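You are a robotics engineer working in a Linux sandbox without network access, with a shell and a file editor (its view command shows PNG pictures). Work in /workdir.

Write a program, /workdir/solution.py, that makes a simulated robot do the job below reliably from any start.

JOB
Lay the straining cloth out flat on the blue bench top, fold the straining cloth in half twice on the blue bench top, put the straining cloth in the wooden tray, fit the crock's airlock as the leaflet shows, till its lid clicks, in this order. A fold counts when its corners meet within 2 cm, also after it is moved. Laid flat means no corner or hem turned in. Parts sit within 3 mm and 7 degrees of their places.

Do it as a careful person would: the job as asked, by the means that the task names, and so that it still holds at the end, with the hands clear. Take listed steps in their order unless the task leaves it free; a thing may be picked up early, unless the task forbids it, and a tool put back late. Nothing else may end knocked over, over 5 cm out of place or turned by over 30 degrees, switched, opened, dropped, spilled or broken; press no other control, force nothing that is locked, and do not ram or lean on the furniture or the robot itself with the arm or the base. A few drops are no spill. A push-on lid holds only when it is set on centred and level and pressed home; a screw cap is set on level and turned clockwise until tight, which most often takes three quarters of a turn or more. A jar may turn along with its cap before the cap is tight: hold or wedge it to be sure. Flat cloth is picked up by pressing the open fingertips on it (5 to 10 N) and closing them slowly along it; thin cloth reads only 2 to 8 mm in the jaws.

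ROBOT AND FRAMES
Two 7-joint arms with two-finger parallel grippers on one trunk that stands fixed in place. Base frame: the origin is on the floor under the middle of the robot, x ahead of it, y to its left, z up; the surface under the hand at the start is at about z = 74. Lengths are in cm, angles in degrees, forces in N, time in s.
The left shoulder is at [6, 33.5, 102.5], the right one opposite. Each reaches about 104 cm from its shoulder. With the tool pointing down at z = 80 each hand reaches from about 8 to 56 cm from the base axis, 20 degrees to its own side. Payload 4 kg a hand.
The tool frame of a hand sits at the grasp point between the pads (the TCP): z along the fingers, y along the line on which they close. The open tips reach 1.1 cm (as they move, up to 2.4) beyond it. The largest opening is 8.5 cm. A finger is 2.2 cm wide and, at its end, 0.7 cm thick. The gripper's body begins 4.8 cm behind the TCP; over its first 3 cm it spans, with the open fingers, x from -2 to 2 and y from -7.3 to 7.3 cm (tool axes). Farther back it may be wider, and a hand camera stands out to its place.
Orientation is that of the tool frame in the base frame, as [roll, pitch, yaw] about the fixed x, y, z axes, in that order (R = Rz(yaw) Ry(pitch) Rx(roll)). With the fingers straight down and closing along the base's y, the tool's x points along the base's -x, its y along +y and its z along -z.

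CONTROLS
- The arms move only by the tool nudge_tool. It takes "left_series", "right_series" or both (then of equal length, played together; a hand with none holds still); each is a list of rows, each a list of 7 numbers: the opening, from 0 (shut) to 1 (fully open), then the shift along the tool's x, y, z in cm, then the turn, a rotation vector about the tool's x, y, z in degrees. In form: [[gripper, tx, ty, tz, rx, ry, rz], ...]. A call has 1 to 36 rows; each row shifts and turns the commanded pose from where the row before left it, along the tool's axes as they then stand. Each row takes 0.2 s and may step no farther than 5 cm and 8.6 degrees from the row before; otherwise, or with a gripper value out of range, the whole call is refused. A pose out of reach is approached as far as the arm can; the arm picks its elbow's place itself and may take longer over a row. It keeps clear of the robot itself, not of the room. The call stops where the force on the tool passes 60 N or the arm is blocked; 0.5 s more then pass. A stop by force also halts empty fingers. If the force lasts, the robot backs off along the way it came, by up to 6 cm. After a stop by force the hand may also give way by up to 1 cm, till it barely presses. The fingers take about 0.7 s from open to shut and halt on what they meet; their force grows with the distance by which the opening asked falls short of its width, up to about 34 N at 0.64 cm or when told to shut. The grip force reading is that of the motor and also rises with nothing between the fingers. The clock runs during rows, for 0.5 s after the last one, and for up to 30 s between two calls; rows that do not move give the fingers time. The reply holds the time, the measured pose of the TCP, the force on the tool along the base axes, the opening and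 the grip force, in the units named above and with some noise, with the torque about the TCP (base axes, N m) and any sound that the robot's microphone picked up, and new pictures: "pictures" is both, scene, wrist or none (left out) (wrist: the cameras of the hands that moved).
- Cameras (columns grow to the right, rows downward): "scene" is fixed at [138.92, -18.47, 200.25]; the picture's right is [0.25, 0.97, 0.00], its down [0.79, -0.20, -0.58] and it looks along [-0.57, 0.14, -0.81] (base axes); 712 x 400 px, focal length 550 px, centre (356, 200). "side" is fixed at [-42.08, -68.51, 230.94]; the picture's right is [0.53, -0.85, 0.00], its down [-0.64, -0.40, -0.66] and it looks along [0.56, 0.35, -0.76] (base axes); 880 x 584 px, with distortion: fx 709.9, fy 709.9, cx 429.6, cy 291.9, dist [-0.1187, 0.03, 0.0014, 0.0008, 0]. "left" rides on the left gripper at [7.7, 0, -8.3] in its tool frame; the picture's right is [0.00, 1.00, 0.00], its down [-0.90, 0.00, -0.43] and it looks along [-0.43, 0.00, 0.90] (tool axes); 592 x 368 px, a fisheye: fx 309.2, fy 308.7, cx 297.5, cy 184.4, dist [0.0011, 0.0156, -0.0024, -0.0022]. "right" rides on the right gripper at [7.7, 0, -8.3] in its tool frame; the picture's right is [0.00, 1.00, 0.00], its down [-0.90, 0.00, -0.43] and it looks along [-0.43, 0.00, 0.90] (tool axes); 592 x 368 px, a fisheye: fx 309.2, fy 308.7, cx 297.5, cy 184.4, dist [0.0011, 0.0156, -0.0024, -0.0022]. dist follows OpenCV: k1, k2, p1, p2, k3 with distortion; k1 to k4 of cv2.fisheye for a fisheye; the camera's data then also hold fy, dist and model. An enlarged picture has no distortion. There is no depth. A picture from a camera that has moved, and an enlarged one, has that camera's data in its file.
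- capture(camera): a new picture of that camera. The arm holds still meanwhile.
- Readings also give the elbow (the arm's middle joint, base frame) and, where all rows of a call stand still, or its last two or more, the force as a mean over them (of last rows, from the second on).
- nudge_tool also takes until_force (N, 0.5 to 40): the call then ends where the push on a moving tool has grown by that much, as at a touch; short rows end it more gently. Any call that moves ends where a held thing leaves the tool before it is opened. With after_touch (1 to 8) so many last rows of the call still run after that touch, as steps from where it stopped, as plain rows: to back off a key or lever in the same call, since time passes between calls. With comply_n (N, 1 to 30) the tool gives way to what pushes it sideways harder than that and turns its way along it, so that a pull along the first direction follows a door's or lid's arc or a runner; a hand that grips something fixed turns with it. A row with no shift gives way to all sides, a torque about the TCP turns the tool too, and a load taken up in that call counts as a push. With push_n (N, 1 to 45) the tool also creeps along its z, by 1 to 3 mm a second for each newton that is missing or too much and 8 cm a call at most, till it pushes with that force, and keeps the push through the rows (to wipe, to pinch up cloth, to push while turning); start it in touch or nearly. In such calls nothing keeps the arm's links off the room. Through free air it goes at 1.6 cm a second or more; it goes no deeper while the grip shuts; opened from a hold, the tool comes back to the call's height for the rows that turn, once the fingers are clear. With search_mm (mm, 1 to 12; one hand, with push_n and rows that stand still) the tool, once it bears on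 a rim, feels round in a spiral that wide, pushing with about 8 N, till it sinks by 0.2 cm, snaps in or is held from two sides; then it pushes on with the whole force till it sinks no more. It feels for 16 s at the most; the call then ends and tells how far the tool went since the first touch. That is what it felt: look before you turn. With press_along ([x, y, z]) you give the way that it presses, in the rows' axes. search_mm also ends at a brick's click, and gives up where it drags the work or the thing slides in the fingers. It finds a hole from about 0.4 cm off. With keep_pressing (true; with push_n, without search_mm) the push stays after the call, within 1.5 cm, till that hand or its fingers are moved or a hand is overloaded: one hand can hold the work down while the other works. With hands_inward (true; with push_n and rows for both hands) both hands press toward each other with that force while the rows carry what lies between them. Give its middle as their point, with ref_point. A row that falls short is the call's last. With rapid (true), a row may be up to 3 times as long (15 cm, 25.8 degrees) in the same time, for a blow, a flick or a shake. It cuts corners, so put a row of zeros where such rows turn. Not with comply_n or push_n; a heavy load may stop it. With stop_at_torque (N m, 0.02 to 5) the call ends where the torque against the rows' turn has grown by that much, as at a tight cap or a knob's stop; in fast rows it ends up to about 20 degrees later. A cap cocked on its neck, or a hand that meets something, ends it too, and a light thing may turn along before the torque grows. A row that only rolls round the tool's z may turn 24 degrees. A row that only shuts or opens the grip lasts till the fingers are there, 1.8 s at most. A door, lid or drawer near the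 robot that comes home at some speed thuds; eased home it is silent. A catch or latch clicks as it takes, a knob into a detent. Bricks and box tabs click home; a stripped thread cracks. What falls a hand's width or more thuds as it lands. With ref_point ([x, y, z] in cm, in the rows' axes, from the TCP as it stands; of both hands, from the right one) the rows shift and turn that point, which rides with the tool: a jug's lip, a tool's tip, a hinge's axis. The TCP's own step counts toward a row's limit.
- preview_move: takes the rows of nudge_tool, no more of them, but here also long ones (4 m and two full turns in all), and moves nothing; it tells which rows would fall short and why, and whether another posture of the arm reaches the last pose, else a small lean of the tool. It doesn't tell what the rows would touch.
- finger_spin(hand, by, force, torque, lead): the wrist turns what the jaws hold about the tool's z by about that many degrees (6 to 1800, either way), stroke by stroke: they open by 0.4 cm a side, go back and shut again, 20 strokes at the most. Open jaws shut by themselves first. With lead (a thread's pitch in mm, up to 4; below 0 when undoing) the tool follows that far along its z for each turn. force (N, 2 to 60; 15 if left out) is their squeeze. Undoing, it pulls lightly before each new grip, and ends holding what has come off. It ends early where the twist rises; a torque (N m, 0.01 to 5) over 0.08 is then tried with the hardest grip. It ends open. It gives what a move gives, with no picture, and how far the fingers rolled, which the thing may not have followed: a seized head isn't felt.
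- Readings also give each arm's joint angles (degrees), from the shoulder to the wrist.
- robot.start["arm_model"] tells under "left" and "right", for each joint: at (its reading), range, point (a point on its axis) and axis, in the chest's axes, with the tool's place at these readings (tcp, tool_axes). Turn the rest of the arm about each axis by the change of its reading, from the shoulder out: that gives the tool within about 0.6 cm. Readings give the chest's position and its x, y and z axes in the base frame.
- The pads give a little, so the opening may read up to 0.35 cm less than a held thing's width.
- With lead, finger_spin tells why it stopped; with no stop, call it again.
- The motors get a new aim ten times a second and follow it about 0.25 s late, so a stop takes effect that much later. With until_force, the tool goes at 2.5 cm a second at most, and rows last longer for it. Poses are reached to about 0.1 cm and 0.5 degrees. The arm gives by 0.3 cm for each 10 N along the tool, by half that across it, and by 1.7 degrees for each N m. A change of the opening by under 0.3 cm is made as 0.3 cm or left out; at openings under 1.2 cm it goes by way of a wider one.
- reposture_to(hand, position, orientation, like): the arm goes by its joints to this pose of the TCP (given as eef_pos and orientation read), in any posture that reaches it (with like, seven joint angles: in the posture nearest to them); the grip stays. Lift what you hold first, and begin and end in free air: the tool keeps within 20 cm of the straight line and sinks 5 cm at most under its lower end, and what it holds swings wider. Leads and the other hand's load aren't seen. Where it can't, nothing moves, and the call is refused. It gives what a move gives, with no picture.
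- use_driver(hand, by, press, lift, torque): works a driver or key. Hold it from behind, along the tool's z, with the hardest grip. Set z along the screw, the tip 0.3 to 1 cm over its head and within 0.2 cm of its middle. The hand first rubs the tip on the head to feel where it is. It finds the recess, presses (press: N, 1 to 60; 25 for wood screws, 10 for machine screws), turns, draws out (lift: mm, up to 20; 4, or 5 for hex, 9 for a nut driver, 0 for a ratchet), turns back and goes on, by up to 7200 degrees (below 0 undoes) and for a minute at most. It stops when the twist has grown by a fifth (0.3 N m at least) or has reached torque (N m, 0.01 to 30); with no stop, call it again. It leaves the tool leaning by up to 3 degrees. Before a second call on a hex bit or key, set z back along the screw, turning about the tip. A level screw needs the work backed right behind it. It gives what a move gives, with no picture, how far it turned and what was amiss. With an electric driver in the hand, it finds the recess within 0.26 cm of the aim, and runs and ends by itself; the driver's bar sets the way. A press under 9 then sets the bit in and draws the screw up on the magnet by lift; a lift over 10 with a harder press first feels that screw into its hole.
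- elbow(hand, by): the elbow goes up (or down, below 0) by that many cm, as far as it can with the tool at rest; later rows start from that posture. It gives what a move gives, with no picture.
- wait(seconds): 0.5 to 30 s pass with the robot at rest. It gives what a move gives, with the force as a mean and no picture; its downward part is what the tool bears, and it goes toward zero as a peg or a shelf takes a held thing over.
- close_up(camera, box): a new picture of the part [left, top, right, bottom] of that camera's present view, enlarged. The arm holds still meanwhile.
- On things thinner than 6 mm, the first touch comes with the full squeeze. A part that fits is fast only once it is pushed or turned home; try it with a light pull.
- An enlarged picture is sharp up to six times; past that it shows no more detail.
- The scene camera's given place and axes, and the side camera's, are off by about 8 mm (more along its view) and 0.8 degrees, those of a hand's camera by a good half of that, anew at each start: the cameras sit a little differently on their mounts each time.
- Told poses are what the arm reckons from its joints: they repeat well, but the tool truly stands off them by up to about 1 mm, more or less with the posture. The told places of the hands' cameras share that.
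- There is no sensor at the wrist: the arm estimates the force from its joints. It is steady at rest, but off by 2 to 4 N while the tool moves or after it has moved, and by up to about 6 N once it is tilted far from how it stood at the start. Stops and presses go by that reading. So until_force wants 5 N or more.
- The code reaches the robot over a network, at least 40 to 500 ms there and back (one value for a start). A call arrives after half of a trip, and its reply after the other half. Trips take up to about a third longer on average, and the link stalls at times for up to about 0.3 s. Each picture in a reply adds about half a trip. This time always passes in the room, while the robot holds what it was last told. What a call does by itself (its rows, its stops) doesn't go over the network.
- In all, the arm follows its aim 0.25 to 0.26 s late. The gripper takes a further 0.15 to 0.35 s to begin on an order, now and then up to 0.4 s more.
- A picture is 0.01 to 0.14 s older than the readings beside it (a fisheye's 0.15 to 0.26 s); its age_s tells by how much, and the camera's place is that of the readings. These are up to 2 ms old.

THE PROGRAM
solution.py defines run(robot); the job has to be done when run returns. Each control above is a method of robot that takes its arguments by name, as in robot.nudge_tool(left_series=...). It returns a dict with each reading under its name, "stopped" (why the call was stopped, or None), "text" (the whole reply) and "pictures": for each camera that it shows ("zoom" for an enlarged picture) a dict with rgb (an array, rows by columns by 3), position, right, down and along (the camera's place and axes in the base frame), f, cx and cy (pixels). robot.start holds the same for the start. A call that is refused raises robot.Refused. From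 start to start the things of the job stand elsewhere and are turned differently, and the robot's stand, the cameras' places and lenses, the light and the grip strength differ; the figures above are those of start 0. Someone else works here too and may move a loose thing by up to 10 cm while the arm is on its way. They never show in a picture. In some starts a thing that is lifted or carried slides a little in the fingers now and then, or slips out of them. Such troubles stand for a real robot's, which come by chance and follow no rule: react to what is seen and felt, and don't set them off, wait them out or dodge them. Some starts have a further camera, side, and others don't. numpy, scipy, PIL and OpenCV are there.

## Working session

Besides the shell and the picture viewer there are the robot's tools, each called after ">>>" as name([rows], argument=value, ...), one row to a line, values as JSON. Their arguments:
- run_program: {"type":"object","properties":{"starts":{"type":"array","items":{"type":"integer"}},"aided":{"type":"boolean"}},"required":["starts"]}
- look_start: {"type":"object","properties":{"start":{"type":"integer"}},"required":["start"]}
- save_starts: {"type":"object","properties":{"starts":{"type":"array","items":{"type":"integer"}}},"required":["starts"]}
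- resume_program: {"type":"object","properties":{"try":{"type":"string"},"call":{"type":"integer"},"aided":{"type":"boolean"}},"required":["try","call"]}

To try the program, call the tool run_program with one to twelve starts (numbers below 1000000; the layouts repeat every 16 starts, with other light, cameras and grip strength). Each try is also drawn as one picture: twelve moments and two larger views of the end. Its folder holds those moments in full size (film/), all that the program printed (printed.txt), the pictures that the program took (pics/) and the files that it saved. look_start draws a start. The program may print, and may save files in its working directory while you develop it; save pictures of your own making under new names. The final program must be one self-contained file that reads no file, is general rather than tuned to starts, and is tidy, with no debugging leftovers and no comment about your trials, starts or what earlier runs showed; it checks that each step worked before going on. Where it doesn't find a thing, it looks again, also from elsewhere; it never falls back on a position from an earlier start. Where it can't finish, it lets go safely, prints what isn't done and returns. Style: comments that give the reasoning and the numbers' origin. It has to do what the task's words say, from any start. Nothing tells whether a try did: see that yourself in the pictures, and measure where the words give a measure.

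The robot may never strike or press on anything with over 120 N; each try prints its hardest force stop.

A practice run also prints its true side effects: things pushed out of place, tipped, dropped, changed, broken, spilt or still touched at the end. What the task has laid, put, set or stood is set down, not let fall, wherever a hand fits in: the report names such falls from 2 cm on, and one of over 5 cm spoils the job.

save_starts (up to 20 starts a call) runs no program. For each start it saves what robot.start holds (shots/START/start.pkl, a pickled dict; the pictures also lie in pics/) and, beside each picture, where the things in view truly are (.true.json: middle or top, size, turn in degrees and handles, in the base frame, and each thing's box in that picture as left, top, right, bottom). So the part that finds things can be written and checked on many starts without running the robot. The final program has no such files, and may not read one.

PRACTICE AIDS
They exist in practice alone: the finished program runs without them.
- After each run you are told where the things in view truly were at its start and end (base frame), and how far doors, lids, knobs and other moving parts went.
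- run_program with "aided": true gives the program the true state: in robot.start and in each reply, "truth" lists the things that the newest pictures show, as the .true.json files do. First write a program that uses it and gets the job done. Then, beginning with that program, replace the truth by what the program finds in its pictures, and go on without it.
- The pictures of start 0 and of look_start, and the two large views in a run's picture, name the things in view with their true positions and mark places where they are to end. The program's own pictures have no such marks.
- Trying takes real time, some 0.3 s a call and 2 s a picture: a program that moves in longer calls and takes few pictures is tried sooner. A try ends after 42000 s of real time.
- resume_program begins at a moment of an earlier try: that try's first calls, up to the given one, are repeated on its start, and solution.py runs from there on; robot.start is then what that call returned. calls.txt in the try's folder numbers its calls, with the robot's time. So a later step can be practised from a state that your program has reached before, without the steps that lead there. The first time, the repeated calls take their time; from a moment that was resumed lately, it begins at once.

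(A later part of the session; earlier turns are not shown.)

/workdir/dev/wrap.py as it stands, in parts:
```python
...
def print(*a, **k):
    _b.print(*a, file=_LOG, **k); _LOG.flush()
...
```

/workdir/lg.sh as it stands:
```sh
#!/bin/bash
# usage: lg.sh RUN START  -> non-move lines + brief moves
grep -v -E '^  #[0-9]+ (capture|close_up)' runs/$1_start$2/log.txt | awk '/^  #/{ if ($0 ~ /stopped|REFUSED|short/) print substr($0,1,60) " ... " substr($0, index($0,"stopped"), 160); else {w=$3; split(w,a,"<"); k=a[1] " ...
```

View /workdir/v/a.png

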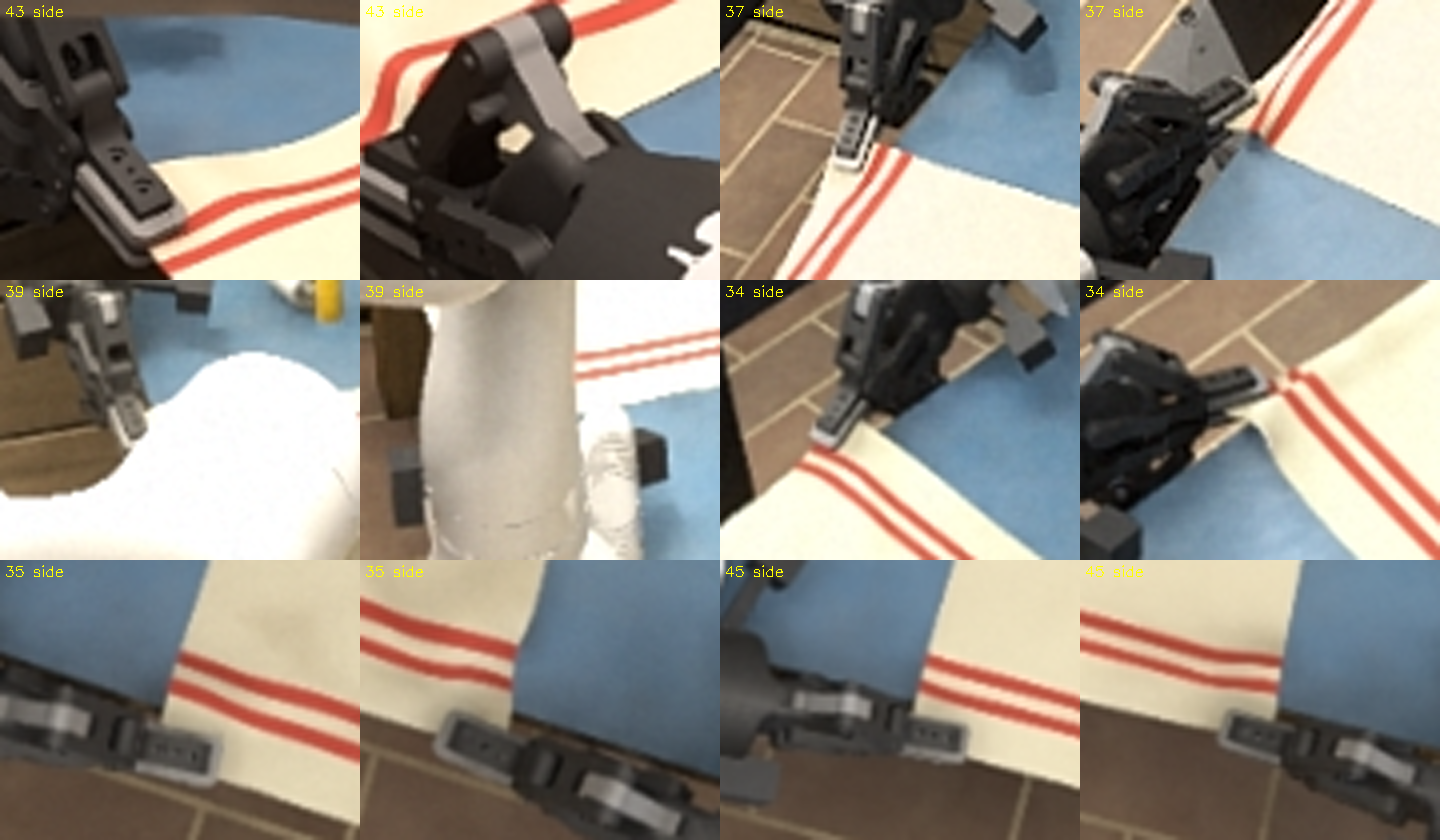

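```bash
cd /workdir; ./lg.sh 017 47 | awk '/MISSES/{f=1} f' | grep -v '^#' | head -40 | cut -c1-230; echo; grep -n -B6 -A1 "arm was blocked" runs/017_start43/log.txt | cut -c1-420 | head -24
```

```text
MISSES [1.2  0.58 0.21 0.53]
PEEK slid TRUE [[40.7, -9.7, 74.1], [40.4, -9.3, 74.3], [78.6, -8.9, 74.1], [78.8, -9.8, 74.1]] top 75.6 open 0.49
SEEN open 0.48 angle 1.0 size [39.  17.2] gaps [0.1 0.5 0.1 0.5] sides [-0.3  0.9 -0.4 -0.5] spill 1.2 corners [[40.5, -10.0], [38.7, -26.9], [78.5, -25.9], [79.0, -9.1]] 
     TRUE [[40.7, -9.7, 74.1], [40.4, -9.3, 74.3], [78.6, -8.9, 74.1], [78.8, -9.8, 74.1]] top 75.6 open 0.49
PEEK slid TRUE [[35.8, -10.0, 73.4], [35.4, -9.6, 74.0], [74.5, -8.3, 74.1], [74.8, -9.2, 74.1]] top 75.7 open 0.5
SEEN open 0.49 angle 2.5 size [39.  17.2] gaps [0.2 0.2 0.1 0.5] sides [-0.2  0.1 -0.4  0.2] spill 0.6 corners [[35.7, -10.3], [35.6, -27.2], [74.7, -25.4], [74.9, -8.6]] 
     TRUE [[35.8, -10.0, 73.4], [35.4, -9.6, 74.0], [74.5, -8.3, 74.1], [74.8, -9.2, 74.1]] top 75.7 open 0.5
PEEK slid TRUE [[35.8, -10.1, 72.6], [34.7, -9.7, 73.5], [73.8, -8.1, 74.1], [74.0, -9.0, 74.1]] top 75.7 open 0.49
SEEN open 0.48 angle 3.0 size [39.  17.2] gaps [0.1 0.  0.  0.5] sides [-0.3 -0.6 -0.4 -0.2] spill 0.4 corners [[35.4, -10.3], [35.6, -27.2], [74.0, -25.2], [74.2, -8.4]] 
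     TRUE [[35.8, -10.1, 72.6], [34.7, -9.7, 73.5], [73.8, -8.1, 74.1], [74.0, -9.0, 74.1]] top 75.7 open 0.49
PEEK slid TRUE [[35.7, -10.1, 72.5], [34.6, -9.7, 73.4], [73.6, -7.1, 74.1], [73.9, -7.9, 74.1]] top 75.5 open 0.5
SEEN open 0.49 angle 4.5 size [39.  17.2] gaps [0.  0.1 0.1 0.6] sides [-0.2 -0.6 -0.3 -0.1] spill 0.4 corners [[35.3, -10.2], [35.7, -27.2], [74.0, -24.1], [74.1, -7.3]] 
     TRUE [[35.7, -10.1, 72.5], [34.6, -9.7, 73.4], [73.6, -7.1, 74.1], [73.9, -7.9, 74.1]] top 75.5 open 0.5
PEEK slid TRUE [[35.7, -10.2, 72.4], [34.5, -9.8, 73.3], [73.6, -7.0, 74.1], [73.8, -7.8, 74.1]] top 75.5 open 0.49
SEEN open 0.49 angle 4.5 size [39.  17.2] gaps [0.1 0.1 0.2 0.6] sides [-0.4 -0.5 -0.4 -0.2] spill 0.5 corners [[35.2, -10.3], [35.6, -27.1], [74.0, -24.0], [73.9, -7.2]] 
     TRUE [[35.7, -10.2, 72.4], [34.5, -9.8, 73.3], [73.6, -7.0, 74.1], [73.8, -7.8, 74.1]] top 75.5 open 0.49
PEEK slid TRUE [[35.7, -10.1, 72.4], [34.5, -9.8, 73.2], [73.5, -7.0, 74.1], [73.8, -7.8, 74.1]] top 75.5 open 0.49
SEEN open 0.49 angle 4.5 size [39.  17.2] gaps [0.  0.1 0.2 0.5] sides [-0.5 -0.5 -0.4 -0.2] spill 0.5 corners [[35.3, -10.3], [35.7, -27.0], [74.0, -24.0], [73.9, -7.2]] 
     TRUE [[35.7, -10.1, 72.4], [34.5, -9.8, 73.2], [73.5, -7.0, 74.1], [73.8, -7.8, 74.1]] top 75.5 open 0.49
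Starting over with the cloth: the cloth would not slide to the bench's edge
TRAYVOTES 44
SEEN open 0.49 angle 4.5 size [39.  34.4] gaps [ 0.  17.4 17.4  0.5] sides [-0.1  0.  -0.1 -0.3] spill 0.5 corners [[35.3, -10.3], [37.4, -44.5], [76.2, -41.5], [73.9, -7.2]] 
     TRUE [[35.7, -10.1, 72.4], [34.5, -9.8, 73.2], [73.5, -7.0, 74.1], [73.8, -7.8, 74.1]] top 75.5 open 0.49
FRONT None []
SIDES [('near', 23.7), ('right', 10.8), ('left', 3.2), ('far', 28.2)]
  #221 t533.1 pinch_pass<lay_flat<put_cloth_away | l p[46.8, ... stopped in row 8 (right hand): the force on the tool changed by as much as was asked; the commanded pose now lies on the row's line, as far along as the tool go
PEEK taut TRUE [[38.4, -31.5, 88.5], [44.9, -40.1, 110.8], [44.4, -10.1, 111.8], [45.4, -9.8, 110.8]] top 115.3 open 0.3
SEEN open 0.50 angle -26.5 size [34.4 39. ] gaps [ 7.5  0.3  8.2 19.6] sides [-0.2  0.5 -0.   0. ] spill 0.3 corners [[70.4, 1.2], [52.6, -33.3], [83.8, -49.0], [101.2, -14.1]] 
     TRUE [[52.8, -33.1, 74.1], [75.5, -37.6, 74.6], [75.5, -8.4, 75.0], [76.3, -7.3, 74.8]] top 77.5 open 0.49
FRONT None ['left']
SIDES [('near', 7.0), ('right', 13.2), ('left', inf), ('far', 16.8)]
  #237 t578.0 pinch_pass<lay_flat<put_cloth_away | l p[46.8, ... stopped in row 7 (left hand): the force on the tool changed by as much as was asked; the commanded pose now lies on the row's line, as far along as the tool got
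PEEK taut TRUE [[45.8, -39.6, 113.0], [56.4, -29.3, 87.6], [44.8, -10.0, 114.5], [47.3, -10.2, 114.3]] top 116.2 open 0.21
SEEN open 0.38 None 
     TRUE [[73.7, -42.7, 74.2], [52.8, -28.2, 74.1], [75.0, -8.7, 76.4], [74.6, -7.6, 75.8]] top 78.2 open 0.39
FRONT None ['left', 'near']
SIDES [('hem', 4.3)]
  #254 t621.6 pinch_pass<lay_flat<put_cloth_away | l p[46.3, ... stopped in row 4 (right hand): the force on the tool changed by as much as was asked; the commanded pose now lies on the row's line, as far along as the tool go
PEEK taut TRUE [[45.7, -35.7, 113.5], [43.5, -13.9, 113.5], [40.0, -14.5, 82.0], [51.4, -33.6, 85.0]] top 117.1 open 0.09
TRAYVOTES 46

248-  #190 t410.6 pinch<pinch_pass<lay_flat | l p[68.6, -20.2, 78.9] F[1, 3, -1] g5.05/0 J[20, 71, -24, 54, -25, 29, 72] | r p[65.1, -31.3, 78.8] F[0, 0, -1] g5.02/0 J[7, 46, 12, 92, -26, 30, 37]
249-  #191 t411.6 pinch<pinch_pass<lay_flat | l p[68.6, -20.2, 77.0] F[1, 2, -1] g5.05/0 J[20, 73, -25, 54, -25, 28, 74] | r p[65.1, -31.3, 76.7] F[0, -1, -1] g5.02/0 J[6, 48, 11, 93, -27, 27, 38]
250-  #192 t415.1 pinch<pinch_pass<lay_flat | l p[66.6, -20.9, 76.9] F[2, 2, 6] g0.34/37 J[20, 72, -27, 60, -26, 22, 75] | r p[64.4, -29.2, 76.9] F[0, -4, 9] g0.80/21 J[9, 47, 11, 94, -27, 26, 36]
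251-  #193 t415.9 pinch<pinch_pass<lay_flat | l p[66.6, -20.9, 76.9] F[1, 1, 4] g0.34/37 J[20, 71, -27, 60, -26, 22, 75] | r p[64.4, -29.1, 76.9] F[-1, -3, 6] g0.80/20 J[9, 47, 11, 94, -27, 26, 36]
252-  #194 t419.9 pinch_pass<lay_flat<put_cloth_away | l p[40.8, -25.0, 115.1] F[6, -33, 0] g0.65/36 J[65, 33, 22, 50, -23, 73, -46] | r p[41.5, -35.8, 115.1] F[-7, 35, -3] g0.53/37 J[4, 8, 23, 81, -14, 97, 20]
253-  #195 t420.7 pinch_pass<lay_flat<put_cloth_away | l p[40.8, -24.9, 115.2] F[6, -34, 0] g0.65/37 J[65, 33, 22, 50, -23, 74, -46] | r p[41.5, -35.8, 115.1] F[-8, 34, -2] g0.53/36 J[4, 8, 23, 81, -15, 97, 20]
254:  #196 t422.0 pinch_pass<lay_flat<put_cloth_away | l p[41.9, -24.2, 116.3] F[2, -9, 0] g0.42/36 J[63, 34, 22, 46, -22, 77, -47] | r p[42.8, -34.2, 116.0] F[-2, 8, -1] g0.34/36 J[3, 9, 22, 79, -19, 98, 20] | stopped in row 1 (right hand): the arm was blocked; the commanded pose is now the measured one
255:Laying the cloth flat: a move was stopped: stopped in row 1 (right hand): the arm was blocked; the commanded pose is now th
256-  #197 t423.3 lay_down<lay_flat<put_cloth_away | l p[41.9, -25.5, 122.3] F[2, -8, 0] g0.34/36 J[64, 29, 21, 47, -23, 71, -47] | r p[42.5, -35.6, 122.5] F[-4, 10, -3] g0.34/36 J[4, 10, 22, 64, -14, 109, 13]
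--
270-  #207 t449.0 pinch<pinch_pass<lay_flat | l p[63.8, -26.2, 76.7] F[0, 2, 0] g5.02/0 J[33, 67, -17, 66, -27, 7, 52] | r p[68.0, -37.4, 76.5] F[0, 0, 2] g5.05/0 J[15, 64, 44, 65, -43, 67, -61]
271-  #208 t453.0 pinch<pinch_pass<lay_flat | l p[62.2, -27.8, 76.6] F[-1, 2, 8] g0.46/37 J[35, 67, -16, 67, -27, 4, 51] | r p[65.7, -37.3, 76.8] F[2, -3, 8] g0.57/8 J[17, 61, 44, 72, -43, 63, -59]
272-  #209 t453.8 pinch<pinch_pass<lay_flat | l p[62.1, -27.8, 76.6] F[2, 2, 7] g0.46/36 J[36, 67, -16, 67, -28, 4, 50] | r p[65.6, -37.3, 76.8] F[2, -3, 4] g0.57/6 J[17, 61, 44, 72, -43, 63, -59]
273-  #210 t456.8 squeeze<pinch<pinch_pass | r p[65.6, -37.3, 77.0] F[1, -3, 1] g0.42/36 J[17, 61, 44, 73, -43, 63, -59]
274-  #211 t460.6 pinch_pass<lay_flat<put_cloth_away | l p[40.0, -25.1, 115.3] F[-5, -28, 1] g0.61/37 J[68, 34, 29, 49, -28, 77, -44] | r p[42.3, -36.3, 115.2] F[7, 29, -4] g0.72/36 J[12, 9, 33, 80, -15, 97, -1]
275-  #212 t461.4 pinch_pass<lay_flat<put_cloth_away | l p[40.0, -25.1, 115.3] F[-6, -28, 1] g0.61/36 J[68, 34, 29, 49, -28, 77, -43] | r p[42.3, -36.3, 115.2] F[7, 29, -3] g0.76/36 J[12, 9, 33, 80, -15, 97, -1]
276:  #213 t462.9 pinch_pass<lay_flat<put_cloth_away | l p[40.9, -24.2, 115.9] F[-3, -7, 0] g0.46/36 J[66, 35, 28, 46, -28, 80, -44] | r p[43.4, -34.7, 116.0] F[2, 9, -3] g0.49/36 J[11, 9, 32, 79, -20, 97, 0] | stopped in row 1 (right hand): the arm was blocked; the commanded pose is now the measured one
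277:Laying the cloth flat: a move was stopped: stopped in row 1 (right hand): the arm was blocked; the commanded pose is now th
278-  #214 t464.2 lay_down<lay_flat<put_cloth_away | l p[41.1, -25.8, 122.3] F[-8, -15, -2] g0.46/36 J[66, 30, 27, 45, -29, 75, -43] | r p[42.6, -35.7, 122.6] F[9, 16, -1] g0.57/37 J[10, 10, 30, 64, -16, 110, 15]
--
294-  #226 t490.9 pinch<pinch_pass<lay_flat | l p[46.9, -24.5, 76.8] F[0, 2, -1] g5.05/0 J[40, 56, -14, 86, -35, 10, 63] | r p[50.5, -33.2, 76.7] F[0, 1, -1] g5.02/0 J[16, 50, 41, 102, -53, 59, -22]
295-  #227 t494.9 pinch<pinch_pass<lay_flat | l p[49.5, -24.5, 76.6] F[-2, 0, 7] g0.53/8 J[38, 58, -14, 82, -34, 12, 64] | r p[52.9, -32.3, 76.8] F[-3, -1, 8] g0.72/26 J[16, 52, 41, 97, -52, 61, -26]
296-  #228 t495.7 pinch<pinch_pass<lay_flat | l p[49.5, -24.5, 76.6] F[-2, 0, 5] g0.53/8 J[38, 58, -14, 82, -34, 12, 64] | r p[52.9, -32.2, 76.8] F[-2, -1, 4] g0.72/26 J[16, 52, 41, 97, -52, 61, -26]
297-  #229 t498.3 squeeze<pinch<pinch_pass | l p[49.5, -24.5, 76.7] F[0, 0, 0] g0.34/36 J[38, 58, -15, 82, -34, 12, 64]
```

```bash
cd /workdir; cat > t25.py <<'E'
# slide accuracy: true displacement of all four corners against the intended one
import re,sys,ast,glob,numpy as np
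np.set_printoptions(precision=1,suppress=True,linewidth=200,sign=' ')
def tr(l): return np.array(ast.literal_eval(re.search(r'TRUE (\[\[.*?\]\])',l).group(1)))
for d in sorted(sum([glob.glob('runs/%s_start*'%r) for r in sys.argv[1:]],[])):
    L=open(d+'/log.txt').read().split('\n'); w=''; last=None; k=0
    m=re.search(r'Bench\(edge=(?:np.float64\()?([\d.]+)','\n'.join(L))
    if not m: continue
    edge=float(m.group(1))
    for i,l in enumerate(L):
        if l.startswith('  #'):
            w=l
            if 'pinch' in l or 'let_go' in l: k=0
        if l.startswith('SEEN') and 'corners' in l and 'TRUE' in L[i+1]:
            cur=(np.array(ast.literal_eval(l.split('corners ')[1].strip())),tr(L[i+1]),float(re.search(r'open ([\d.]+)',l).group(1)))
            if last is not None and slid==1 and k==1:
                T0,T1=last[1],cur[1]; idx=[np.linalg.norm(T0[:,:2]-c,axis=1).argmin() for c in last[0]]
                print(d[5:],'open %.2f'%last[2],'near before',last[0][:2,0]-edge,'true',T0[idx[:2],0]-edge,'| after seen',cur[0][:2,0]-edge,'true',T1[idx[:2],0]-edge,'z',T1[idx[:2],2]-74,'len',-np.hypot(T1[idx[:2],0]-edge,np.minimum(0,T1[idx[:2],2]-74.1)),'far moved-near',(T1[idx[:1:-1],0]-T0[idx[:1:-1],0])+T0[idx[:2],0]-edge)
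            last=cur; slid=0
        if l.startswith('PEEK slid'):
            slid=1 if 'slide_to_edge' in w else 0; k+=slid
E
python3 t25.py 016 017
```

```text
016_start16 open 0.86 near before [ 11.   13.4] true [ 11.2  12.8] | after seen [-1.5 -1.6] true [-1.4 -2.3] z [-0.4 -0.3] len [-1.5 -2.3] far moved-near [-1.5 -2. ]
016_start16 open 1.01 near before [ 1.7  1.8] true [ 1.6  1.7] | after seen [-2.  -1.3] true [-1.9 -1.9] z [-0.4 -0.4] len [-2. -2.] far moved-near [-2.1 -1.9]
016_start16 open 0.50 near before [ 3.9  3.7] true [ 3.9  4.3] | after seen [-1.4 -2. ] true [-1.9 -1.5] z [ 0.1 -0.2] len [-1.9 -1.5] far moved-near [-1.9 -1.5]
016_start17 open 0.75 near before [ 18.   14.1] true [ 18.3  15.8] | after seen [-1.8 -2. ] true [-1.7 -0.2] z [ 0.5  1.1] len [-1.7 -0.2] far moved-near [ 7.7 -0.2]
016_start18 open 0.86 near before [ 14.  10.] true [ 13.8   9.6] | after seen [-1.4 -1.7] true [-1.6 -2.2] z [-1.  -0.1] len [-1.9 -2.2] far moved-near [ -0.9 -10.2]
016_start18 open 1.01 near before [ 1.9  1.8] true [ 1.8  1.6] | after seen [-1.9 -1.7] true [-1.8 -1.9] z [-0.1 -0.5] len [-1.8 -2. ] far moved-near [-1.7 -2. ]
016_start18 open 0.49 near before [ 3.7  2.8] true [ 4.1  4.1] | after seen [-2.  -1.5] true [-1.4 -1.4] z [ 0.  0.] len [-1.4 -1.4] far moved-near [-1. -1.]
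016_start22 open 0.77 near before [ 14.3  16.6] true [ 14.2  16.9] | after seen [-0.9 -2. ] true [-1.5 -1.7] z [-1.  0.] len [-1.9 -1.8] far moved-near [-0.9 -1.2]
016_start22 open 1.00 near before [ 2.5  1.5] true [ 2.5  1.7] | after seen [-1.6 -1.3] true [-1.7 -1.5] z [-0.5 -0.7] len [-1.8 -1.7] far moved-near [-1.7 -1.5]
016_start22 open 0.50 near before [ 2.5  1.7] true [ 2.7  3.4] | after seen [-1.7 -1.4] true [-1.6 -1. ] z [ 0.1  0.1] len [-1.6 -1. ] far moved-near [-1.4 -0.7]
016_start22 open 0.25 near before [ 19.9  18.5] true [ 39.4  39.4] | after seen [-2.  -2.3] true [ 17.7  17.7] z [ 0.3  0.3] len [-17.7 -17.7] far moved-near [ 17.6  17.6]
016_start25 open 0.78 near before [  8.7  14.3] true [  8.1  14.2] | after seen [-2.8 -0.8] true [-2.5 -1.2] z [-0.8 -1.4] len [-2.6 -1.9] far moved-near [-2.2  0.2]
016_start25 open 1.02 near before [ 4.5  5.5] true [ 4.3  6.1] | after seen [-2.2 -2.4] true [-2.1 -2. ] z [-0.5  1.7] len [-2.2 -2. ] far moved-near [-2.1 -0.9]
016_start25 open 1.02 near before [ 2.9  2.8] true [ 2.6  2.7] | after seen [-1.6 -1. ] true [-2.  -1.2] z [-0.4 -1.3] len [-2.  -1.8] far moved-near [-1.8 -1.8]
016_start27 open 0.76 near before [ 16.5   6.6] true [ 16.4   6.9] | after seen [-1.4 -1.8] true [-1.8 -1.7] z [-0.3  0.2] len [-1.9 -1.7] far moved-near [ 2.1 -1.4]
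016_start27 open 0.76 near before [ 13.4  11.9] true [ 13.3  11.9] | after seen [-2.1 -1.6] true [-2.2 -1.9] z [ 0.1 -0.3] len [-2.2 -2. ] far moved-near [-1.4 -1. ]
016_start27 open 0.76 near before [ 10.6  14. ] true [ 10.5  13.9] | after seen [-1.  -1.2] true [-1.8 -1.8] z [-0.7 -0.4] len [-2.  -1.9] far moved-near [-2.3 -1. ]
016_start29 open 0.76 near before [ 18.1  12.5] true [ 18.4  12.6] | after seen [-1.6 -2.6] true [-1.6 -2.1] z [-0.8  0. ] len [-1.9 -2.1] far moved-near [ 6.9 -1.8]
016_start29 open 1.01 near before [ 1.6  2.2] true [ 1.7  2.3] | after seen [-2.  -1.6] true [-1.6 -1.7] z [-0.3 -0.1] len [-1.7 -1.8] far moved-near [-1.6 -1.7]
016_start29 open 0.51 near before [ 3.2  2.6] true [ 3.1  3.8] | after seen [-1.6 -1.8] true [-1.8 -1.1] z [-0.1 -0.1] len [-1.9 -1.2] far moved-near [-1.7 -1. ]
016_start31 open 0.85 near before [ 11.6   4.6] true [ 12.    4.6] | after seen [-1.8 -1.4] true [-1.4 -2. ] z [-0.3  0.3] len [-1.4 -2. ] far moved-near [-0.2 -1.5]
016_start31 open 1.01 near before [ 2.6  1.4] true [ 2.9  1.4] | after seen [-1.8 -1.3] true [-1.4 -1.7] z [ 0.6 -0.8] len [-1.4 -1.9] far moved-near [-1.4 -1.5]
016_start31 open 0.49 near before [ 3.   2.4] true [ 3.2  3.2] | after seen [-1.9 -1.7] true [-1.8 -1.6] z [-0.1 -0.2] len [-1.8 -1.6] far moved-near [-1.2 -1.2]
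017_start32 open 0.62 near before [ 15.7  15.6] true [ 14.6  15.5] | after seen [-1.4 -1.5] true [-2.2 -2.1] z [ 1.3  0. ] len [-2.2 -2.1] far moved-near [-1.9 -2.2]
017_start32 open 0.92 near before [ 4.   7.8] true [ 4.   7.9] | after seen [-0.3 -1.7] true [-1.2 -1.7] z [-1.2 -0.3] len [-1.8 -1.7] far moved-near [-1.7  7.8]
017_start32 open 0.95 near before [ 8.1  2.4] true [ 7.9  2.3] | after seen [-0.4 -1.7] true [-1.2 -1.8] z [-1.2 -0.4] len [-1.8 -1.9] far moved-near [ 3.3  0.7]
017_start33 open 0.86 near before [  6.7  10.8] true [  7.1  10.8] | after seen [-0.9 -1.6] true [-1.1 -1.7] z [-1.1 -0.5] len [-1.6 -1.8] far moved-near [ 1.3  1.8]
017_start33 open 0.95 near before [ 4.8  3.5] true [ 5.   3.7] | after seen [-0.7 -1.5] true [-0.9 -1.6] z [-1.4 -0.5] len [-1.7 -1.7] far moved-near [-0.4  3.7]
017_start33 open 0.97 near before [ 4.9  3.3] true [ 5.   3.4] | after seen [-0.8 -1.7] true [-1.  -1.6] z [-1.4 -0.4] len [-1.8 -1.7] far moved-near [ 1.1 -0.9]
017_start34 open 0.67 near before [  8.6  11.8] true [ 10.   11.6] | after seen [-1.9 -1.5] true [-1.4 -1.6] z [-0.7  0.2] len [-1.7 -1.6] far moved-near [ 8.5 -2.3]
017_start34 open 0.96 near before [ 12.6  10.3] true [ 12.4  10.5] | after seen [-1.6 -1.6] true [-1.8 -1.5] z [-0.5 -0.2] len [-1.9 -1.6] far moved-near [-1.4 -1.3]
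017_start34 open 1.01 near before [ 2.2  1.2] true [ 1.9  1.1] | after seen [-1.6 -0.8] true [-2.  -1.7] z [-0.5 -0.6] len [-2.1 -1.9] far moved-near [-2.  -1.7]
017_start34 open 0.49 near before [ 3.7  3.3] true [ 4.1  4. ] | after seen [-1.4 -2. ] true [-1.4 -1.5] z [-0.5 -0.3] len [-1.6 -1.6] far moved-near [-1.1 -1.2]
017_start34 open 0.25 near before [ 20.5  19.7] true [ 38.6  38.7] | after seen [-2.4 -2.1] true [ 15.9  16.2] z [ 0.1  0.1] len [-15.9 -16.2] far moved-near [ 16.   16.2]
017_start35 open 0.64 near before [ 12.2  21.9] true [ 12.7  21.8] | after seen [-0.9 -1.8] true [-1.4 -2.1] z [-0.2 -0.4] len [-1.4 -2.1] far moved-near [  0.3  19.4]
017_start35 open 1.00 near before [ 1.8  1.5] true [ 1.9  1.8] | after seen [-1.5 -0.7] true [-1.5 -1.1] z [-1.1 -1.1] len [-1.9 -1.6] far moved-near [-1.7 -1.5]
017_start35 open 0.48 near before [ 2.7  1.5] true [ 3.1  2.8] | after seen [-1.6 -2. ] true [-1.6 -1.6] z [-0.3 -0.9] len [-1.6 -1.9] far moved-near [-1.1 -1.4]
017_start35 open 0.25 near before [ 17.9  16.4] true [ 32.4  34.5] | after seen [-2.3 -1.8] true [ 12.5  15.1] z [ 0.1  3.1] len [-12.5 -15.1] far moved-near [ 12.5  15.1]
017_start36 open 0.64 near before [  9.8  23.6] true [  9.9  18.9] | after seen [-0.9 -1.9] true [-1.6 -0.8] z [-0.5  0.3] len [-1.7 -0.8] far moved-near [ 3.3  0.6]
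017_start36 open 0.86 near before [ 13.8  10.5] true [ 13.6  10.6] | after seen [-1.5 -1.6] true [-1.9 -1.6] z [-0.4  0.1] len [-2.  -1.6] far moved-near [-1.  -1.8]
017_start36 open 1.01 near before [ 2.   1.3] true [ 1.6  3. ] | after seen [-1.2 -1.7] true [-1.9 -0.2] z [-1.   1.3] len [-2.2 -0.2] far moved-near [-2.2 -0. ]
017_start36 open 1.01 near before [ 1.7  1.4] true [ 1.4  1.2] | after seen [-1.6 -1.6] true [-1.9 -1.9] z [-0.4 -0.5] len [-2. -2.] far moved-near [-1.9 -1.9]
017_start36 open 1.01 near before [ 2.   1.7] true [ 1.6  2.9] | after seen [-1.5 -1.5] true [-2.  -0.9] z [-0.7  0.8] len [-2.2 -0.9] far moved-near [-2.2 -0.5]
017_start37 open 0.74 near before [  7.9  11.8] true [  8.5  11.7] | after seen [-0.7 -1.8] true [-1.4 -2.1] z [-0.9 -0.3] len [-1.7 -2.1] far moved-near [  0.8  10.3]
017_start37 open 0.89 near before [ 6.3  4.5] true [ 6.3  5.4] | after seen [-0.7 -1.3] true [-1.6 -1.8] z [-0.9  0.1] len [-1.9 -1.8] far moved-near [-0.5 -0.4]
017_start37 open 0.96 near before [ 6.2  7.1] true [ 6.1  7.1] | after seen [-0.7 -1.6] true [-1.6 -1.8] z [-0.8 -0.4] len [-1.8 -1.9] far moved-near [ 0.7  0.4]
017_start37 open 1.01 near before [ 2.6  1.6] true [ 2.5  2. ] | after seen [-1.1 -0.5] true [-1.4 -1.3] z [-1.3 -0.8] len [-2.  -1.6] far moved-near [-1.8 -1.5]
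017_start37 open 0.97 near before [ 3.4  3.8] true [ 3.1  3.9] | after seen [-1.  -1.2] true [-1.7 -1.6] z [-0.9 -0.5] len [-2.  -1.7] far moved-near [ 0.6  1.1]
017_start39 open 0.84 near before [  8.7  17.3] true [  8.9  17.2] | after seen [-1.6 -1.7] true [-1.4 -1.8] z [-0.3  0.1] len [-1.5 -1.8] far moved-near [-1.8  1.1]
017_start39 open 1.01 near before [ 2.1  1.9] true [ 2.1  2.2] | after seen [-1.4 -1.6] true [-1.7 -1.6] z [-0.7 -0.5] len [-1.9 -1.7] far moved-near [-1.9 -1.5]
017_start39 open 0.49 near before [ 2.9  2.1] true [ 3.  3.] | after seen [-1.2 -2.1] true [-1.2 -1.2] z [-1.3 -1.3] len [-1.8 -1.8] far moved-near [-1.7 -1.7]
017_start39 open 0.58 near before [ 17.8  11.6] true [ 17.8  14.4] | after seen [-0.6 -2.2] true [-1.7 -1.7] z [-0.8 -0.3] len [-1.9 -1.8] far moved-near [ 4.2 -0.1]
017_start41 open 0.72 near before [ 20.6   6.2] true [ 20.5   8.7] | after seen [-0.5 -1.5] true [-1.1 -1.2] z [-1.4  0.1] len [-1.9 -1.2] far moved-near [ 10.2   4.8]
017_start41 open 0.99 near before [ 3.2  5.1] true [ 3.2  5.1] | after seen [-0.7 -1.4] true [-1.3 -1.9] z [-1.  -0.4] len [-1.7 -2. ] far moved-near [-1.6 -0.8]
017_start43 open 0.73 near before [ 19.5  16.7] true [ 19.5  16.8] | after seen [-1.2 -1.5] true [-1.7 -1.7] z [-0.6 -0.2] len [-1.8 -1.7] far moved-near [-0.7 -1.7]
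017_start43 open 1.01 near before [ 1.8  1.6] true [ 1.6  1.5] | after seen [-1.4 -1.2] true [-2.1 -1.8] z [ 0.1 -0.5] len [-2.1 -1.9] far moved-near [-2.  -1.8]
017_start43 open 0.49 near before [ 2.9  1.3] true [ 3.   3.7] | after seen [-2.1 -1.9] true [-2.  -1.2] z [-0.2  0. ] len [-2.  -1.2] far moved-near [-0.7  0. ]
017_start43 open 0.69 near before [ 19.2   7.2] true [ 19.1   9.4] | after seen [-2.2 -1.5] true [-2.6 -1. ] z [-0.3 -0.1] len [-2.6 -1. ] far moved-near [ 5.1  3.4]
017_start44 open 0.67 near before [ 6.1  9.7] true [  6.8  11.7] | after seen [-2.2 -1.8] true [-1.5 -1.5] z [-0.7  0. ] len [-1.7 -1.5] far moved-near [-0.7  9.5]
017_start44 open 0.89 near before [ 9.7  9.9] true [ 9.7  9.9] | after seen [-1.7 -1.6] true [-1.6 -1.3] z [-0.3  0.1] len [-1.6 -1.3] far moved-near [-1.4 -1.3]
017_start44 open 1.02 near before [ 2.   1.4] true [ 2.   2.7] | after seen [-0.5 -1.9] true [-0.8 -0.6] z [-1.4  1. ] len [-1.7 -0.6] far moved-near [-1.8 -0.4]
017_start44 open 0.85 near before [ 8.5  6.5] true [ 8.7  6.5] | after seen [-1.5 -1.5] true [-1.5 -1.7] z [ 0.8 -0.3] len [-1.5 -1.7] far moved-near [-1.  -0.3]
017_start44 open 1.02 near before [ 1.6  1.9] true [ 3.3  1.8] | after seen [-2.1 -0.9] true [-0.5 -1.9] z [ 1.1 -1.6] len [-0.5 -2.5] far moved-near [-0.2 -2.7]
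017_start45 open 0.63 near before [ 10.9  27.9] true [ 11.2  22.1] | after seen [-0.5 -1.6] true [-1.1 -2.3] z [-1.3 -0.1] len [-1.8 -2.3] far moved-near [  5.6  14.9]
017_start45 open 0.84 near before [ 5.2  4.4] true [ 5.   4.5] | after seen [-2.  -1.6] true [-1.8 -1.8] z [ 0.4 -0.4] len [-1.8 -1.9] far moved-near [-1.1  1.8]
017_start45 open 0.89 near before [ 1.4  2.7] true [ 4.4  2.9] | after seen [-1.1 -2. ] true [ 0.1 -1.5] z [ 1.1 -0.1] len [-0.1 -1.5] far moved-near [-0.3 -1.4]
017_start45 open 1.01 near before [ 1.8  2.1] true [ 1.6  2. ] | after seen [-0.9 -1.7] true [-1.6 -1.9] z [-1.3 -0.4] len [-2.1 -1.9] far moved-near [-2.2 -1.9]
017_start45 open 0.51 near before [ 2.6  2. ] true [ 2.8  3.1] | after seen [-1.7 -1.8] true [-1.6 -1.2] z [ 0.4 -0.5] len [-1.6 -1.3] far moved-near [-1.3 -1. ]
017_start47 open 0.69 near before [  9.8  12.2] true [  9.8  11.2] | after seen [-0.6 -2.2] true [-1.2 -2.1] z [-1.4 -0.4] len [-1.9 -2.2] far moved-near [  3.8  10.6]
017_start47 open 0.70 near before [ 18.9  12.7] true [ 17.8  12.6] | after seen [-1.5 -1.6] true [-2.  -1.8] z [ 0.4 -0.7] len [-2. -2.] far moved-near [-1.  -1.4]
017_start47 open 1.00 near before [ 2.6  2.1] true [ 2.3  2.4] | after seen [-2.3 -1.6] true [-1.9 -1.6] z [-1.   0.3] len [-2.2 -1.6] far moved-near [-2.3 -1.2]
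017_start47 open 0.48 near before [ 3.3  1.5] true [ 3.5  3.5] | after seen [-1.5 -1.6] true [-1.4 -1.4] z [-0.6 -0.6] len [-1.6 -1.6] far moved-near [-0.6 -0.5]
```

```bash
cd /workdir; cat > t26.py <<'E'
import re,sys,ast,glob,numpy as np
np.set_printoptions(precision=1,suppress=True,linewidth=200,sign=' ')
def tr(l): return np.array(ast.literal_eval(re.search(r'TRUE (\[\[.*?\]\])',l).group(1)))
for d in sorted(sum([glob.glob('runs/%s_start*'%r) for r in sys.argv[1:]],[])):
    L=open(d+'/log.txt').read().split('\n'); w=''; F=None
    for i,l in enumerate(L):
        if l.startswith('  #'): w=l
        if l.startswith('PEEK free') and 'face_pass' in w and 'TRUE' in l: F=tr(l)
        if l.startswith('SEEN') and F is not None and 'TRUE' in L[i+1]:
            A=tr(L[i+1]); k=np.argsort(-F[:,0])[:2]
            print(d[5:],'z free',F[k,2]-74,'after',A[k,2]-74,'moved',np.linalg.norm((A-F)[k,:2],axis=1), l[5:15], re.search(r'gaps (\[.*?\])',l).group(1) if 'gaps' in l else ''); F=None
E
python3 t26.py 016 017; cat mock2.py | head -120; cat ed.py
```

```text
016_start16 z free [ 0.1  0.1] after [ 0.1  0.1] moved [ 0.  0.] open 1.01  [0.2 0.2 0.2 0.3]
016_start18 z free [ 0.1  0.1] after [ 0.1  0.1] moved [ 0.  0.] open 1.01  [0.2 0.2 0.  0. ]
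016_start22 z free [ 0.1  0.1] after [ 0.1  0.1] moved [ 0.  0.] open 1.00  [0.1 0.  0.1 0.3]
016_start25 z free [ 0.6  0.6] after [ 0.7  0.1] moved [ 3.   3.2] open 1.02  [0.  1.4 0.3 0.6]
016_start25 z free [ 0.5  0.3] after [ 0.5  0.3] moved [ 0.  0.] open 1.02  [0.3 0.2 0.  0.1]
016_start29 z free [ 0.3  0.1] after [ 0.2  0.1] moved [ 0.  0.] open 1.01  [0.6 0.5 0.3 0.2]
016_start31 z free [ 0.1  0.1] after [ 0.1  0.1] moved [ 0.  0.] open 1.01  [0.1 0.1 0.  0.2]
017_start32 z free [ 0.1  0.1] after [ 0.1  0.1] moved [ 0.3  0.1] open 0.87  [5.6 0.2 0.2 4.2]
017_start34 z free [ 0.1  0.1] after [ 0.1  0.1] moved [ 4.2  3.3] open 0.89  [0.1 3.2 5.8 0.4]
017_start34 z free [ 0.1  0.1] after [ 0.1  0.1] moved [ 0.  0.] open 1.01  [0.2 0.4 0.2 0. ]
017_start35 z free [ 0.1  0.2] after [ 0.1  0.2] moved [ 0.  0.] open 1.00  [0.1 0.2 0.  0.2]
017_start36 z free [ 0.1  0.1] after [ 0.1  0.1] moved [ 0.1  0.3] open 0.85  [0.9 5.2 7.2 0.3]
017_start36 z free [ 0.1  0.1] after [ 0.1  0.1] moved [ 0.  0.] open 1.01  [0.3 1.4 0.2 0.1]
017_start36 z free [ 0.2  0.1] after [ 0.2  0.1] moved [ 0.   0.4] open 1.01  [0.1 0.1 1.5 0.3]
017_start36 z free [ 0.1  0.1] after [ 0.1  0.1] moved [ 0.  0.] open 1.01  [0.2 1.2 0.2 0.1]
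017_start37 z free [ 0.1  0.2] after [ 0.1  0.2] moved [ 0.  0.] open 1.01  [0.2 0.3 0.  0.4]
017_start39 z free [ 0.1  0.1] after [ 0.1  0.1] moved [ 0.  0.] open 1.01  [0.3 0.2 0.1 0.2]
017_start43 z free [ 0.1  0.1] after [ 0.1  0.1] moved [ 0.  0.] open 1.01  [0.2 0.1 0.2 0.2]
017_start43 z free [ 0.1  0.1] after [ 0.1  0.1] moved [ 0.  0.] open 1.01  [0.  0.4 0.3 0.3]
017_start44 z free [ 0.1  1.7] after [ 0.1  0.2] moved [ 0.   1.5] open 0.79  [0.8 6.7 9.5 0.1]
017_start44 z free [ 0.1  0.1] after [ 0.1  0.1] moved [ 0.  0.] open 1.02  [0.4 1.3 0.2 0. ]
017_start44 z free [ 0.1  0.4] after [ 0.1  0.4] moved [ 0.  0.] open 1.02  [1.2 0.5 0.  0.2]
017_start45 z free [ 0.1  0.1] after [ 0.1  0.1] moved [ 1.8  2. ] open 0.89  [3.  0.5 0.1 4.5]
017_start45 z free [ 0.1  0.4] after [ 0.1  0.1] moved [ 0.   0.2] open 1.01  [0.1 0.1 0.3 0.5]
017_start47 z free [ 0.3  0.2] after [ 0.1  0.2] moved [ 2.5  0. ] open 1.00  [0.  0.2 0.  0.4]
import sys,pickle,json,types,collections
from dv import *
import kin,t4,builtins
import dv; G=dv.__dict__
G["peek"]=G["note"]=lambda *a:None
NAMES={'crock':'cider crock','ring':'green neck ring','lid':'red airlock lid','block':'drilled block','bung':'rubber bung','cup':'airlock cup','float':'yellow float'}
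LIM=np.array([175,126,175,145,175,117,175])
def where():
    f=sys._getframe(2); n=[]
    while f and f.f_code.co_name!='run':
        if f.f_code.co_name not in('play','go','go_warily','aim','<lambda>','g'): n.append(f.f_code.co_name)
        f=f.f_back
    return n[0] if n else 'run'
class Mock:
    class Refused(Exception): pass
    def __init__(s,i):
        s.T=pickle.load(open('/tmp/layouts.pkl','rb'))[i]; s.start=pickle.load(open('shots/%d/start.pkl'%i,'rb')); s.st=dict(s.start,stopped=None,text='snap'); s.bad=collections.defaultdict(float); s.times=collections.defaultdict(float)
        s.q={h:np.array(s.start[h+'_joint angles']) for h in HANDS}; tb=s.T['blue bench top_top']['top']; s.bench=Bench(tb[0]-34.8,tb[1]-62.8,tb[1]+62.8)
        s.things={n:np.array(s.T[m]['centre'][:2]) for n,m in NAMES.items()}; s.solid=0.3; s.site=None; s.name=None; s.lane=0; s.lanes=[]
    def flag(s,k,v):
        if v>0: s.bad[k]=max(s.bad[k],round(float(v),1))
    def nudge_tool(s,**k):
        json.dumps(k); w=where(); hs=[h for h in HANDS if h+'_series' in k]; n=len(k[hs[0]+'_series']); assert 0<n<=36
        if w=='insert' and 'until_force' in k: pass
        cur={h:Way(np.array(s.st[h+'_eef_pos']),Rot.from_euler('xyz',s.st[h+'_orientation'],degrees=True).as_matrix(),s.st[h+'_finger_gap']) for h in HANDS}
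        s.st['stopped']=None
        if w=='pinch_pass' and 'until_force' in k: n=max(1,n-3); s.st['stopped']='touch'
        for j in range(n):
            for h in hs:
                r=k[h+'_series'][j]; assert 0<=r[0]<=1 and np.linalg.norm(r[1:4])<=5 and np.linalg.norm(r[4:])<=8.6,r
                c=cur[h]; cur[h]=c=Way(c.p+c.R@r[1:4],c.R@Rot.from_rotvec(r[4:],degrees=True).as_matrix(),r[0]*8.5)
                q0=s.q[h]; s.q[h]=t4.ik(h,q0,c.p,c.R); e=distance(kin.fk(h,s.q[h])[0],c.p)*3
                s.flag((w,h,'ik'),e-1); s.flag((w,h,'jump'),abs(s.q[h]-q0).max()-45)
                for a in range(7): s.flag((w,h,'j%d'%(a+1)),abs(s.q[h][a])-LIM[a])
                if s.site and s.site.tray and w not in('insert','seat_home','push'):
                    s.flag((w,h,'things'),0.7-clearance(c,posts_of({a:b for a,b in s.site.things.items() if a!=s.name})))
                    if w!='move_tray': s.flag((w,h,'tray'),0.2-clearance(c,tray_posts(s.site.tray)))
                    if os.environ.get('T') and w!='move_tray' and clearance(c,tray_posts(s.site.tray))<0.2:
                        C,r=hand_balls(c); Pp=np.array(tray_posts(s.site.tray)); d=np.hypot(np.maximum(0,distance(C[:,None,:2],Pp[None,:,:2])-1.2),np.maximum(0,C[:,None,2]-TRAY_TOP))-r[:,None]; b=d.min(1).argmin()
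                        builtins.print(w,h,'ball',b,(C[b]-np.r_[s.site.tray.centre,TRAY_TOP]).round(1),r[b],d.min().round(1))
                C,r=hand_balls(c); C,r=C[[3,4,8,9]+list(range(10,18))],r[[3,4,8,9]+list(range(10,18))]
                dx,dz=s.bench.edge-C[:,0],C[:,2]-TOP
                s.flag((w,h,'bench'),0.1-(np.where((dx>0)&(dz>0),np.hypot(dx,dz),np.maximum(dx,dz))-r).min())
                P=kin.fk(h,s.q[h])[2]; s.flag((w,h,'wall'),P[3:,1].max()+3-s.bench.left)
                s.flag((w,h,'trunk'),16-np.hypot(*P[5,:2]))
            s.flag((w,'hands'),1-arms_apart(arm_balls('left',cur['left']),arm_balls('right',cur['right'])))
        for h in hs:
            s.st[h+'_eef_pos']=list(cur[h].p); s.st[h+'_orientation']=list(Rot.from_matrix(cur[h].R).as_euler('xyz',degrees=True)); s.st[h+'_joint angles']=list(s.q[h])
            solid={'move_tray':0.75}.get(w,0.3) if s.name is None else width_of(PARTS[s.name])
            s.st[h+'_finger_gap']=max(solid,cur[h].gap); s.st[h+'_gripper_force']=22
        if os.environ.get('V'): builtins.print('%-16s'%w,*['%s %s p%s ey%.0f'%(h[0],s.q[h].round().astype(int).tolist(),cur[h].p.round().astype(int).tolist(),kin.fk(h,s.q[h])[2][3,1]) for h in hs])
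        dt=n*0.2+0.75; s.st['time']+=dt; s.times[w]+=dt; assert s.st['time']<1200,s.out[:5]; return dict(s.st)
    def reposture_to(s,hand,position,orientation,like):
        s.flag(('reposture',hand,str(s.q[hand].round())),1); s.q[hand]=kin.ik(hand,like,np.array(position),downward(),40)[0]
        s.st[hand+'_eef_pos']=position; s.st[hand+'_orientation']=orientation; s.st[hand+'_joint angles']=list(s.q[hand]); return dict(s.st)
    def elbow(s,hand,by):
        s.q[hand]=t4.elbow_up(hand,s.q[hand]); s.st[hand+'_joint angles']=list(s.q[hand]); s.st['time']+=2; s.times['elbow']+=2; return dict(s.st)
    def capture(s,camera): s.st['time']+=0.6; return s.start
    def close_up(s,camera,box): s.st['time']+=0.6; return {'pictures':{'zoom':s.start['pictures'][camera]}}
class FakeCloth:
    def __init__(s,centre,size,angle=0,open=1,gaps=(0,0,0,0)):
        s.centre=np.array(centre,float); s.size=np.array(size,float); s.angle=angle; s.open=open; s.gaps=np.array(gaps,float); s.mask=np.zeros((2,2),bool); s.points=np.zeros((2,2,2)); s.plan=s
        s.corners=s.centre+spun(np.array([(-1,1),(-1,-1),(1,-1),(1,1)])*s.size/2,angle)
        s.rim=np.concatenate([np.linspace(s.corners[k-1],s.corners[k],100) for k in range(4)])
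    def at(s,m,p): return (abs(spun(p-s.centre,-s.angle))<s.size/2).all(-1)*1.0
    def outline(s,sizes):
        c=s.corners.copy(); tips=np.array([p+unit(s.centre-p)*g for p,g in zip(c,s.gaps)]); return Outline(c,s.angle,s.size,tips,s.gaps,0)
    def front(s,depth): return s.outline(0)
    def hem_ends(s): return [(s.centre+(3,8),np.array([0,1.])),(s.centre+(-2,-8),np.array([0,-1.]))]
def trial(i,deep):
    M=Mock(i); b=M.bench; e=b.edge; t=M.T['wooden tray_top']; tray=Tray(np.array(t['top'][:2]),wrap(t['yaw'],90),np.array([26.5,26.5]))
    heap=FakeCloth(M.T['straining cloth']['centre'][:2],(17,19),0,0.24)
    G['find_bench']=lambda p:b; G['find_tray']=lambda p,_:M.site.tray if M.site else tray; G['edge_near']=lambda *a:e
    G['find_things']=lambda p,b,known=(),skip=():{a:c for a,c in M.things.items() if a not in skip}
    Eyes.calibrate=lambda s,h:s.plain[h][1:]
    Site.cloth_in=lambda s,*a:(setattr(M,'site',s),M.cloth)[1]; M.cloth=heap
    D,W=(LENGTH,WIDTH) if deep else (WIDTH,LENGTH)
    def seq(lane):
        yield FakeCloth((e+22,lane),(D,W),10,0.6,(9,2,4,12))
        yield FakeCloth((e+22,lane),(W,D),-5,0.7,(2,9,12,4))
        yield FakeCloth((e+22,lane),(D,W),-5,0.8,(3,3,9,9))
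        yield FakeCloth((e+22,lane),(D,W),4,0.9,(1,1,3,3))
        yield FakeCloth((e+40.4-D/2,lane),(D,W))
    def hook(name,after,before=None):
        f=getattr(ClothWork,name+'0',getattr(ClothWork,name)); setattr(ClothWork,name+'0',f)
        def g(s,*a,**k):
            r=f(s,*a,**k); after(s,r,*a); return r
        g.__name__=name; setattr(ClothWork,name,g)
    def chosen(s,r,*a):
        M.lanes.append(round(s.lane-b.left+62.8)); M.lane=s.lane
        if not hasattr(M,'seq'): M.seq=seq(s.lane)
    def nxt(s,r,*a): M.cloth=next(M.seq)
    def slid(s,r,spots,pivot,target,turn):
        c=M.cloth; size,ang=c.size,c.angle+turn
        if abs(ang)>45: size,ang=size[::-1],wrap(ang,90)
        M.cloth=FakeCloth(target+spun(c.centre-pivot,turn),size,ang,c.open,c.gaps)
    def let(s,r,*a):
        if sys._getframe(2).f_code.co_name=='fold':
            c=M.cloth; M.cloth=FakeCloth(c.centre+spun((c.size[0]/4,0),c.angle),c.size*(0.5,1),c.angle)
    hook('choose_lane',chosen); hook('pinch_pass',nxt); hook('face_pass',nxt); hook('slide',slid); hook('let_go_of_faces',let)
    ClothWork.check_in_tray=lambda *a:None
    def locate(s,guess,edges,reach,rise=0,axis=UP,**k):
        s.eyes.enlarged('left',guess,4); return Circle(guess,axis,0.2 if guess[2]<82 and abs(M.axes[M.name][2])<0.5 else 0.9)
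    Airlock.locate=locate
    rng=np.random.default_rng(i); M.axes={n:UP for n in PARTS}
    if M.T['airlock cup']['tilt']>45: M.axes['cup']=np.r_[heading(-6) if i==2 else unit(M.things['float']-M.things['cup']),0]
    if os.environ.get('FALL'):
        for n in ('bung','cup','float','lid'): M.axes[n]=np.r_[heading(rng.uniform(0,360)),0]
    G['lying']=lambda plan,name:(np.r_[M.things[name],plan.z],M.axes[name]*(1 if name in('cup','bung') else rng.choice([-1,1])))
    G['upside_down']=lambda p,c,name:M.axes[name][2]<-0.5
    t0=getattr(Airlock,'t0',Airlock.shift_part); Airlock.t0=t0
    def g(s,name,middle,axis,R0,xy,R1):
        r=t0(s,name,middle,axis,R0,xy,R1); M.axes[name]=R1@R0.T@M.axes[name]; M.things[name]=xy; return r
    Airlock.shift_part=g
    l0=getattr(Airlock,'l0',Airlock.lying_cup_grip); Airlock.l0=l0
    def g(s,*a):
        r=l0(s,*a); M.out.append(('cup cost',round(r[0],1))); return r
    Airlock.lying_cup_grip=g
    f0=getattr(Airlock,'f0',Airlock.fit); Airlock.f0=f0
    def fit(s,name): M.name=name; f0(s,name)
def sub(f,a,b):
    f='/workdir/src/'+f if '/' not in f else f
    s=open(f).read(); assert s.count(a)==1,(f,a,s.count(a)); open(f,'w').write(s.replace(a,b))
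def between(f,a,b,new):
    f='/workdir/src/'+f if '/' not in f else f
    s=open(f).read(); assert s.count(a)==1,(f,a,s.count(a)); i=s.index(a); j=s.index(b,i+1) if b else len(s); open(f,'w').write(s[:i]+new+s[j:])
```

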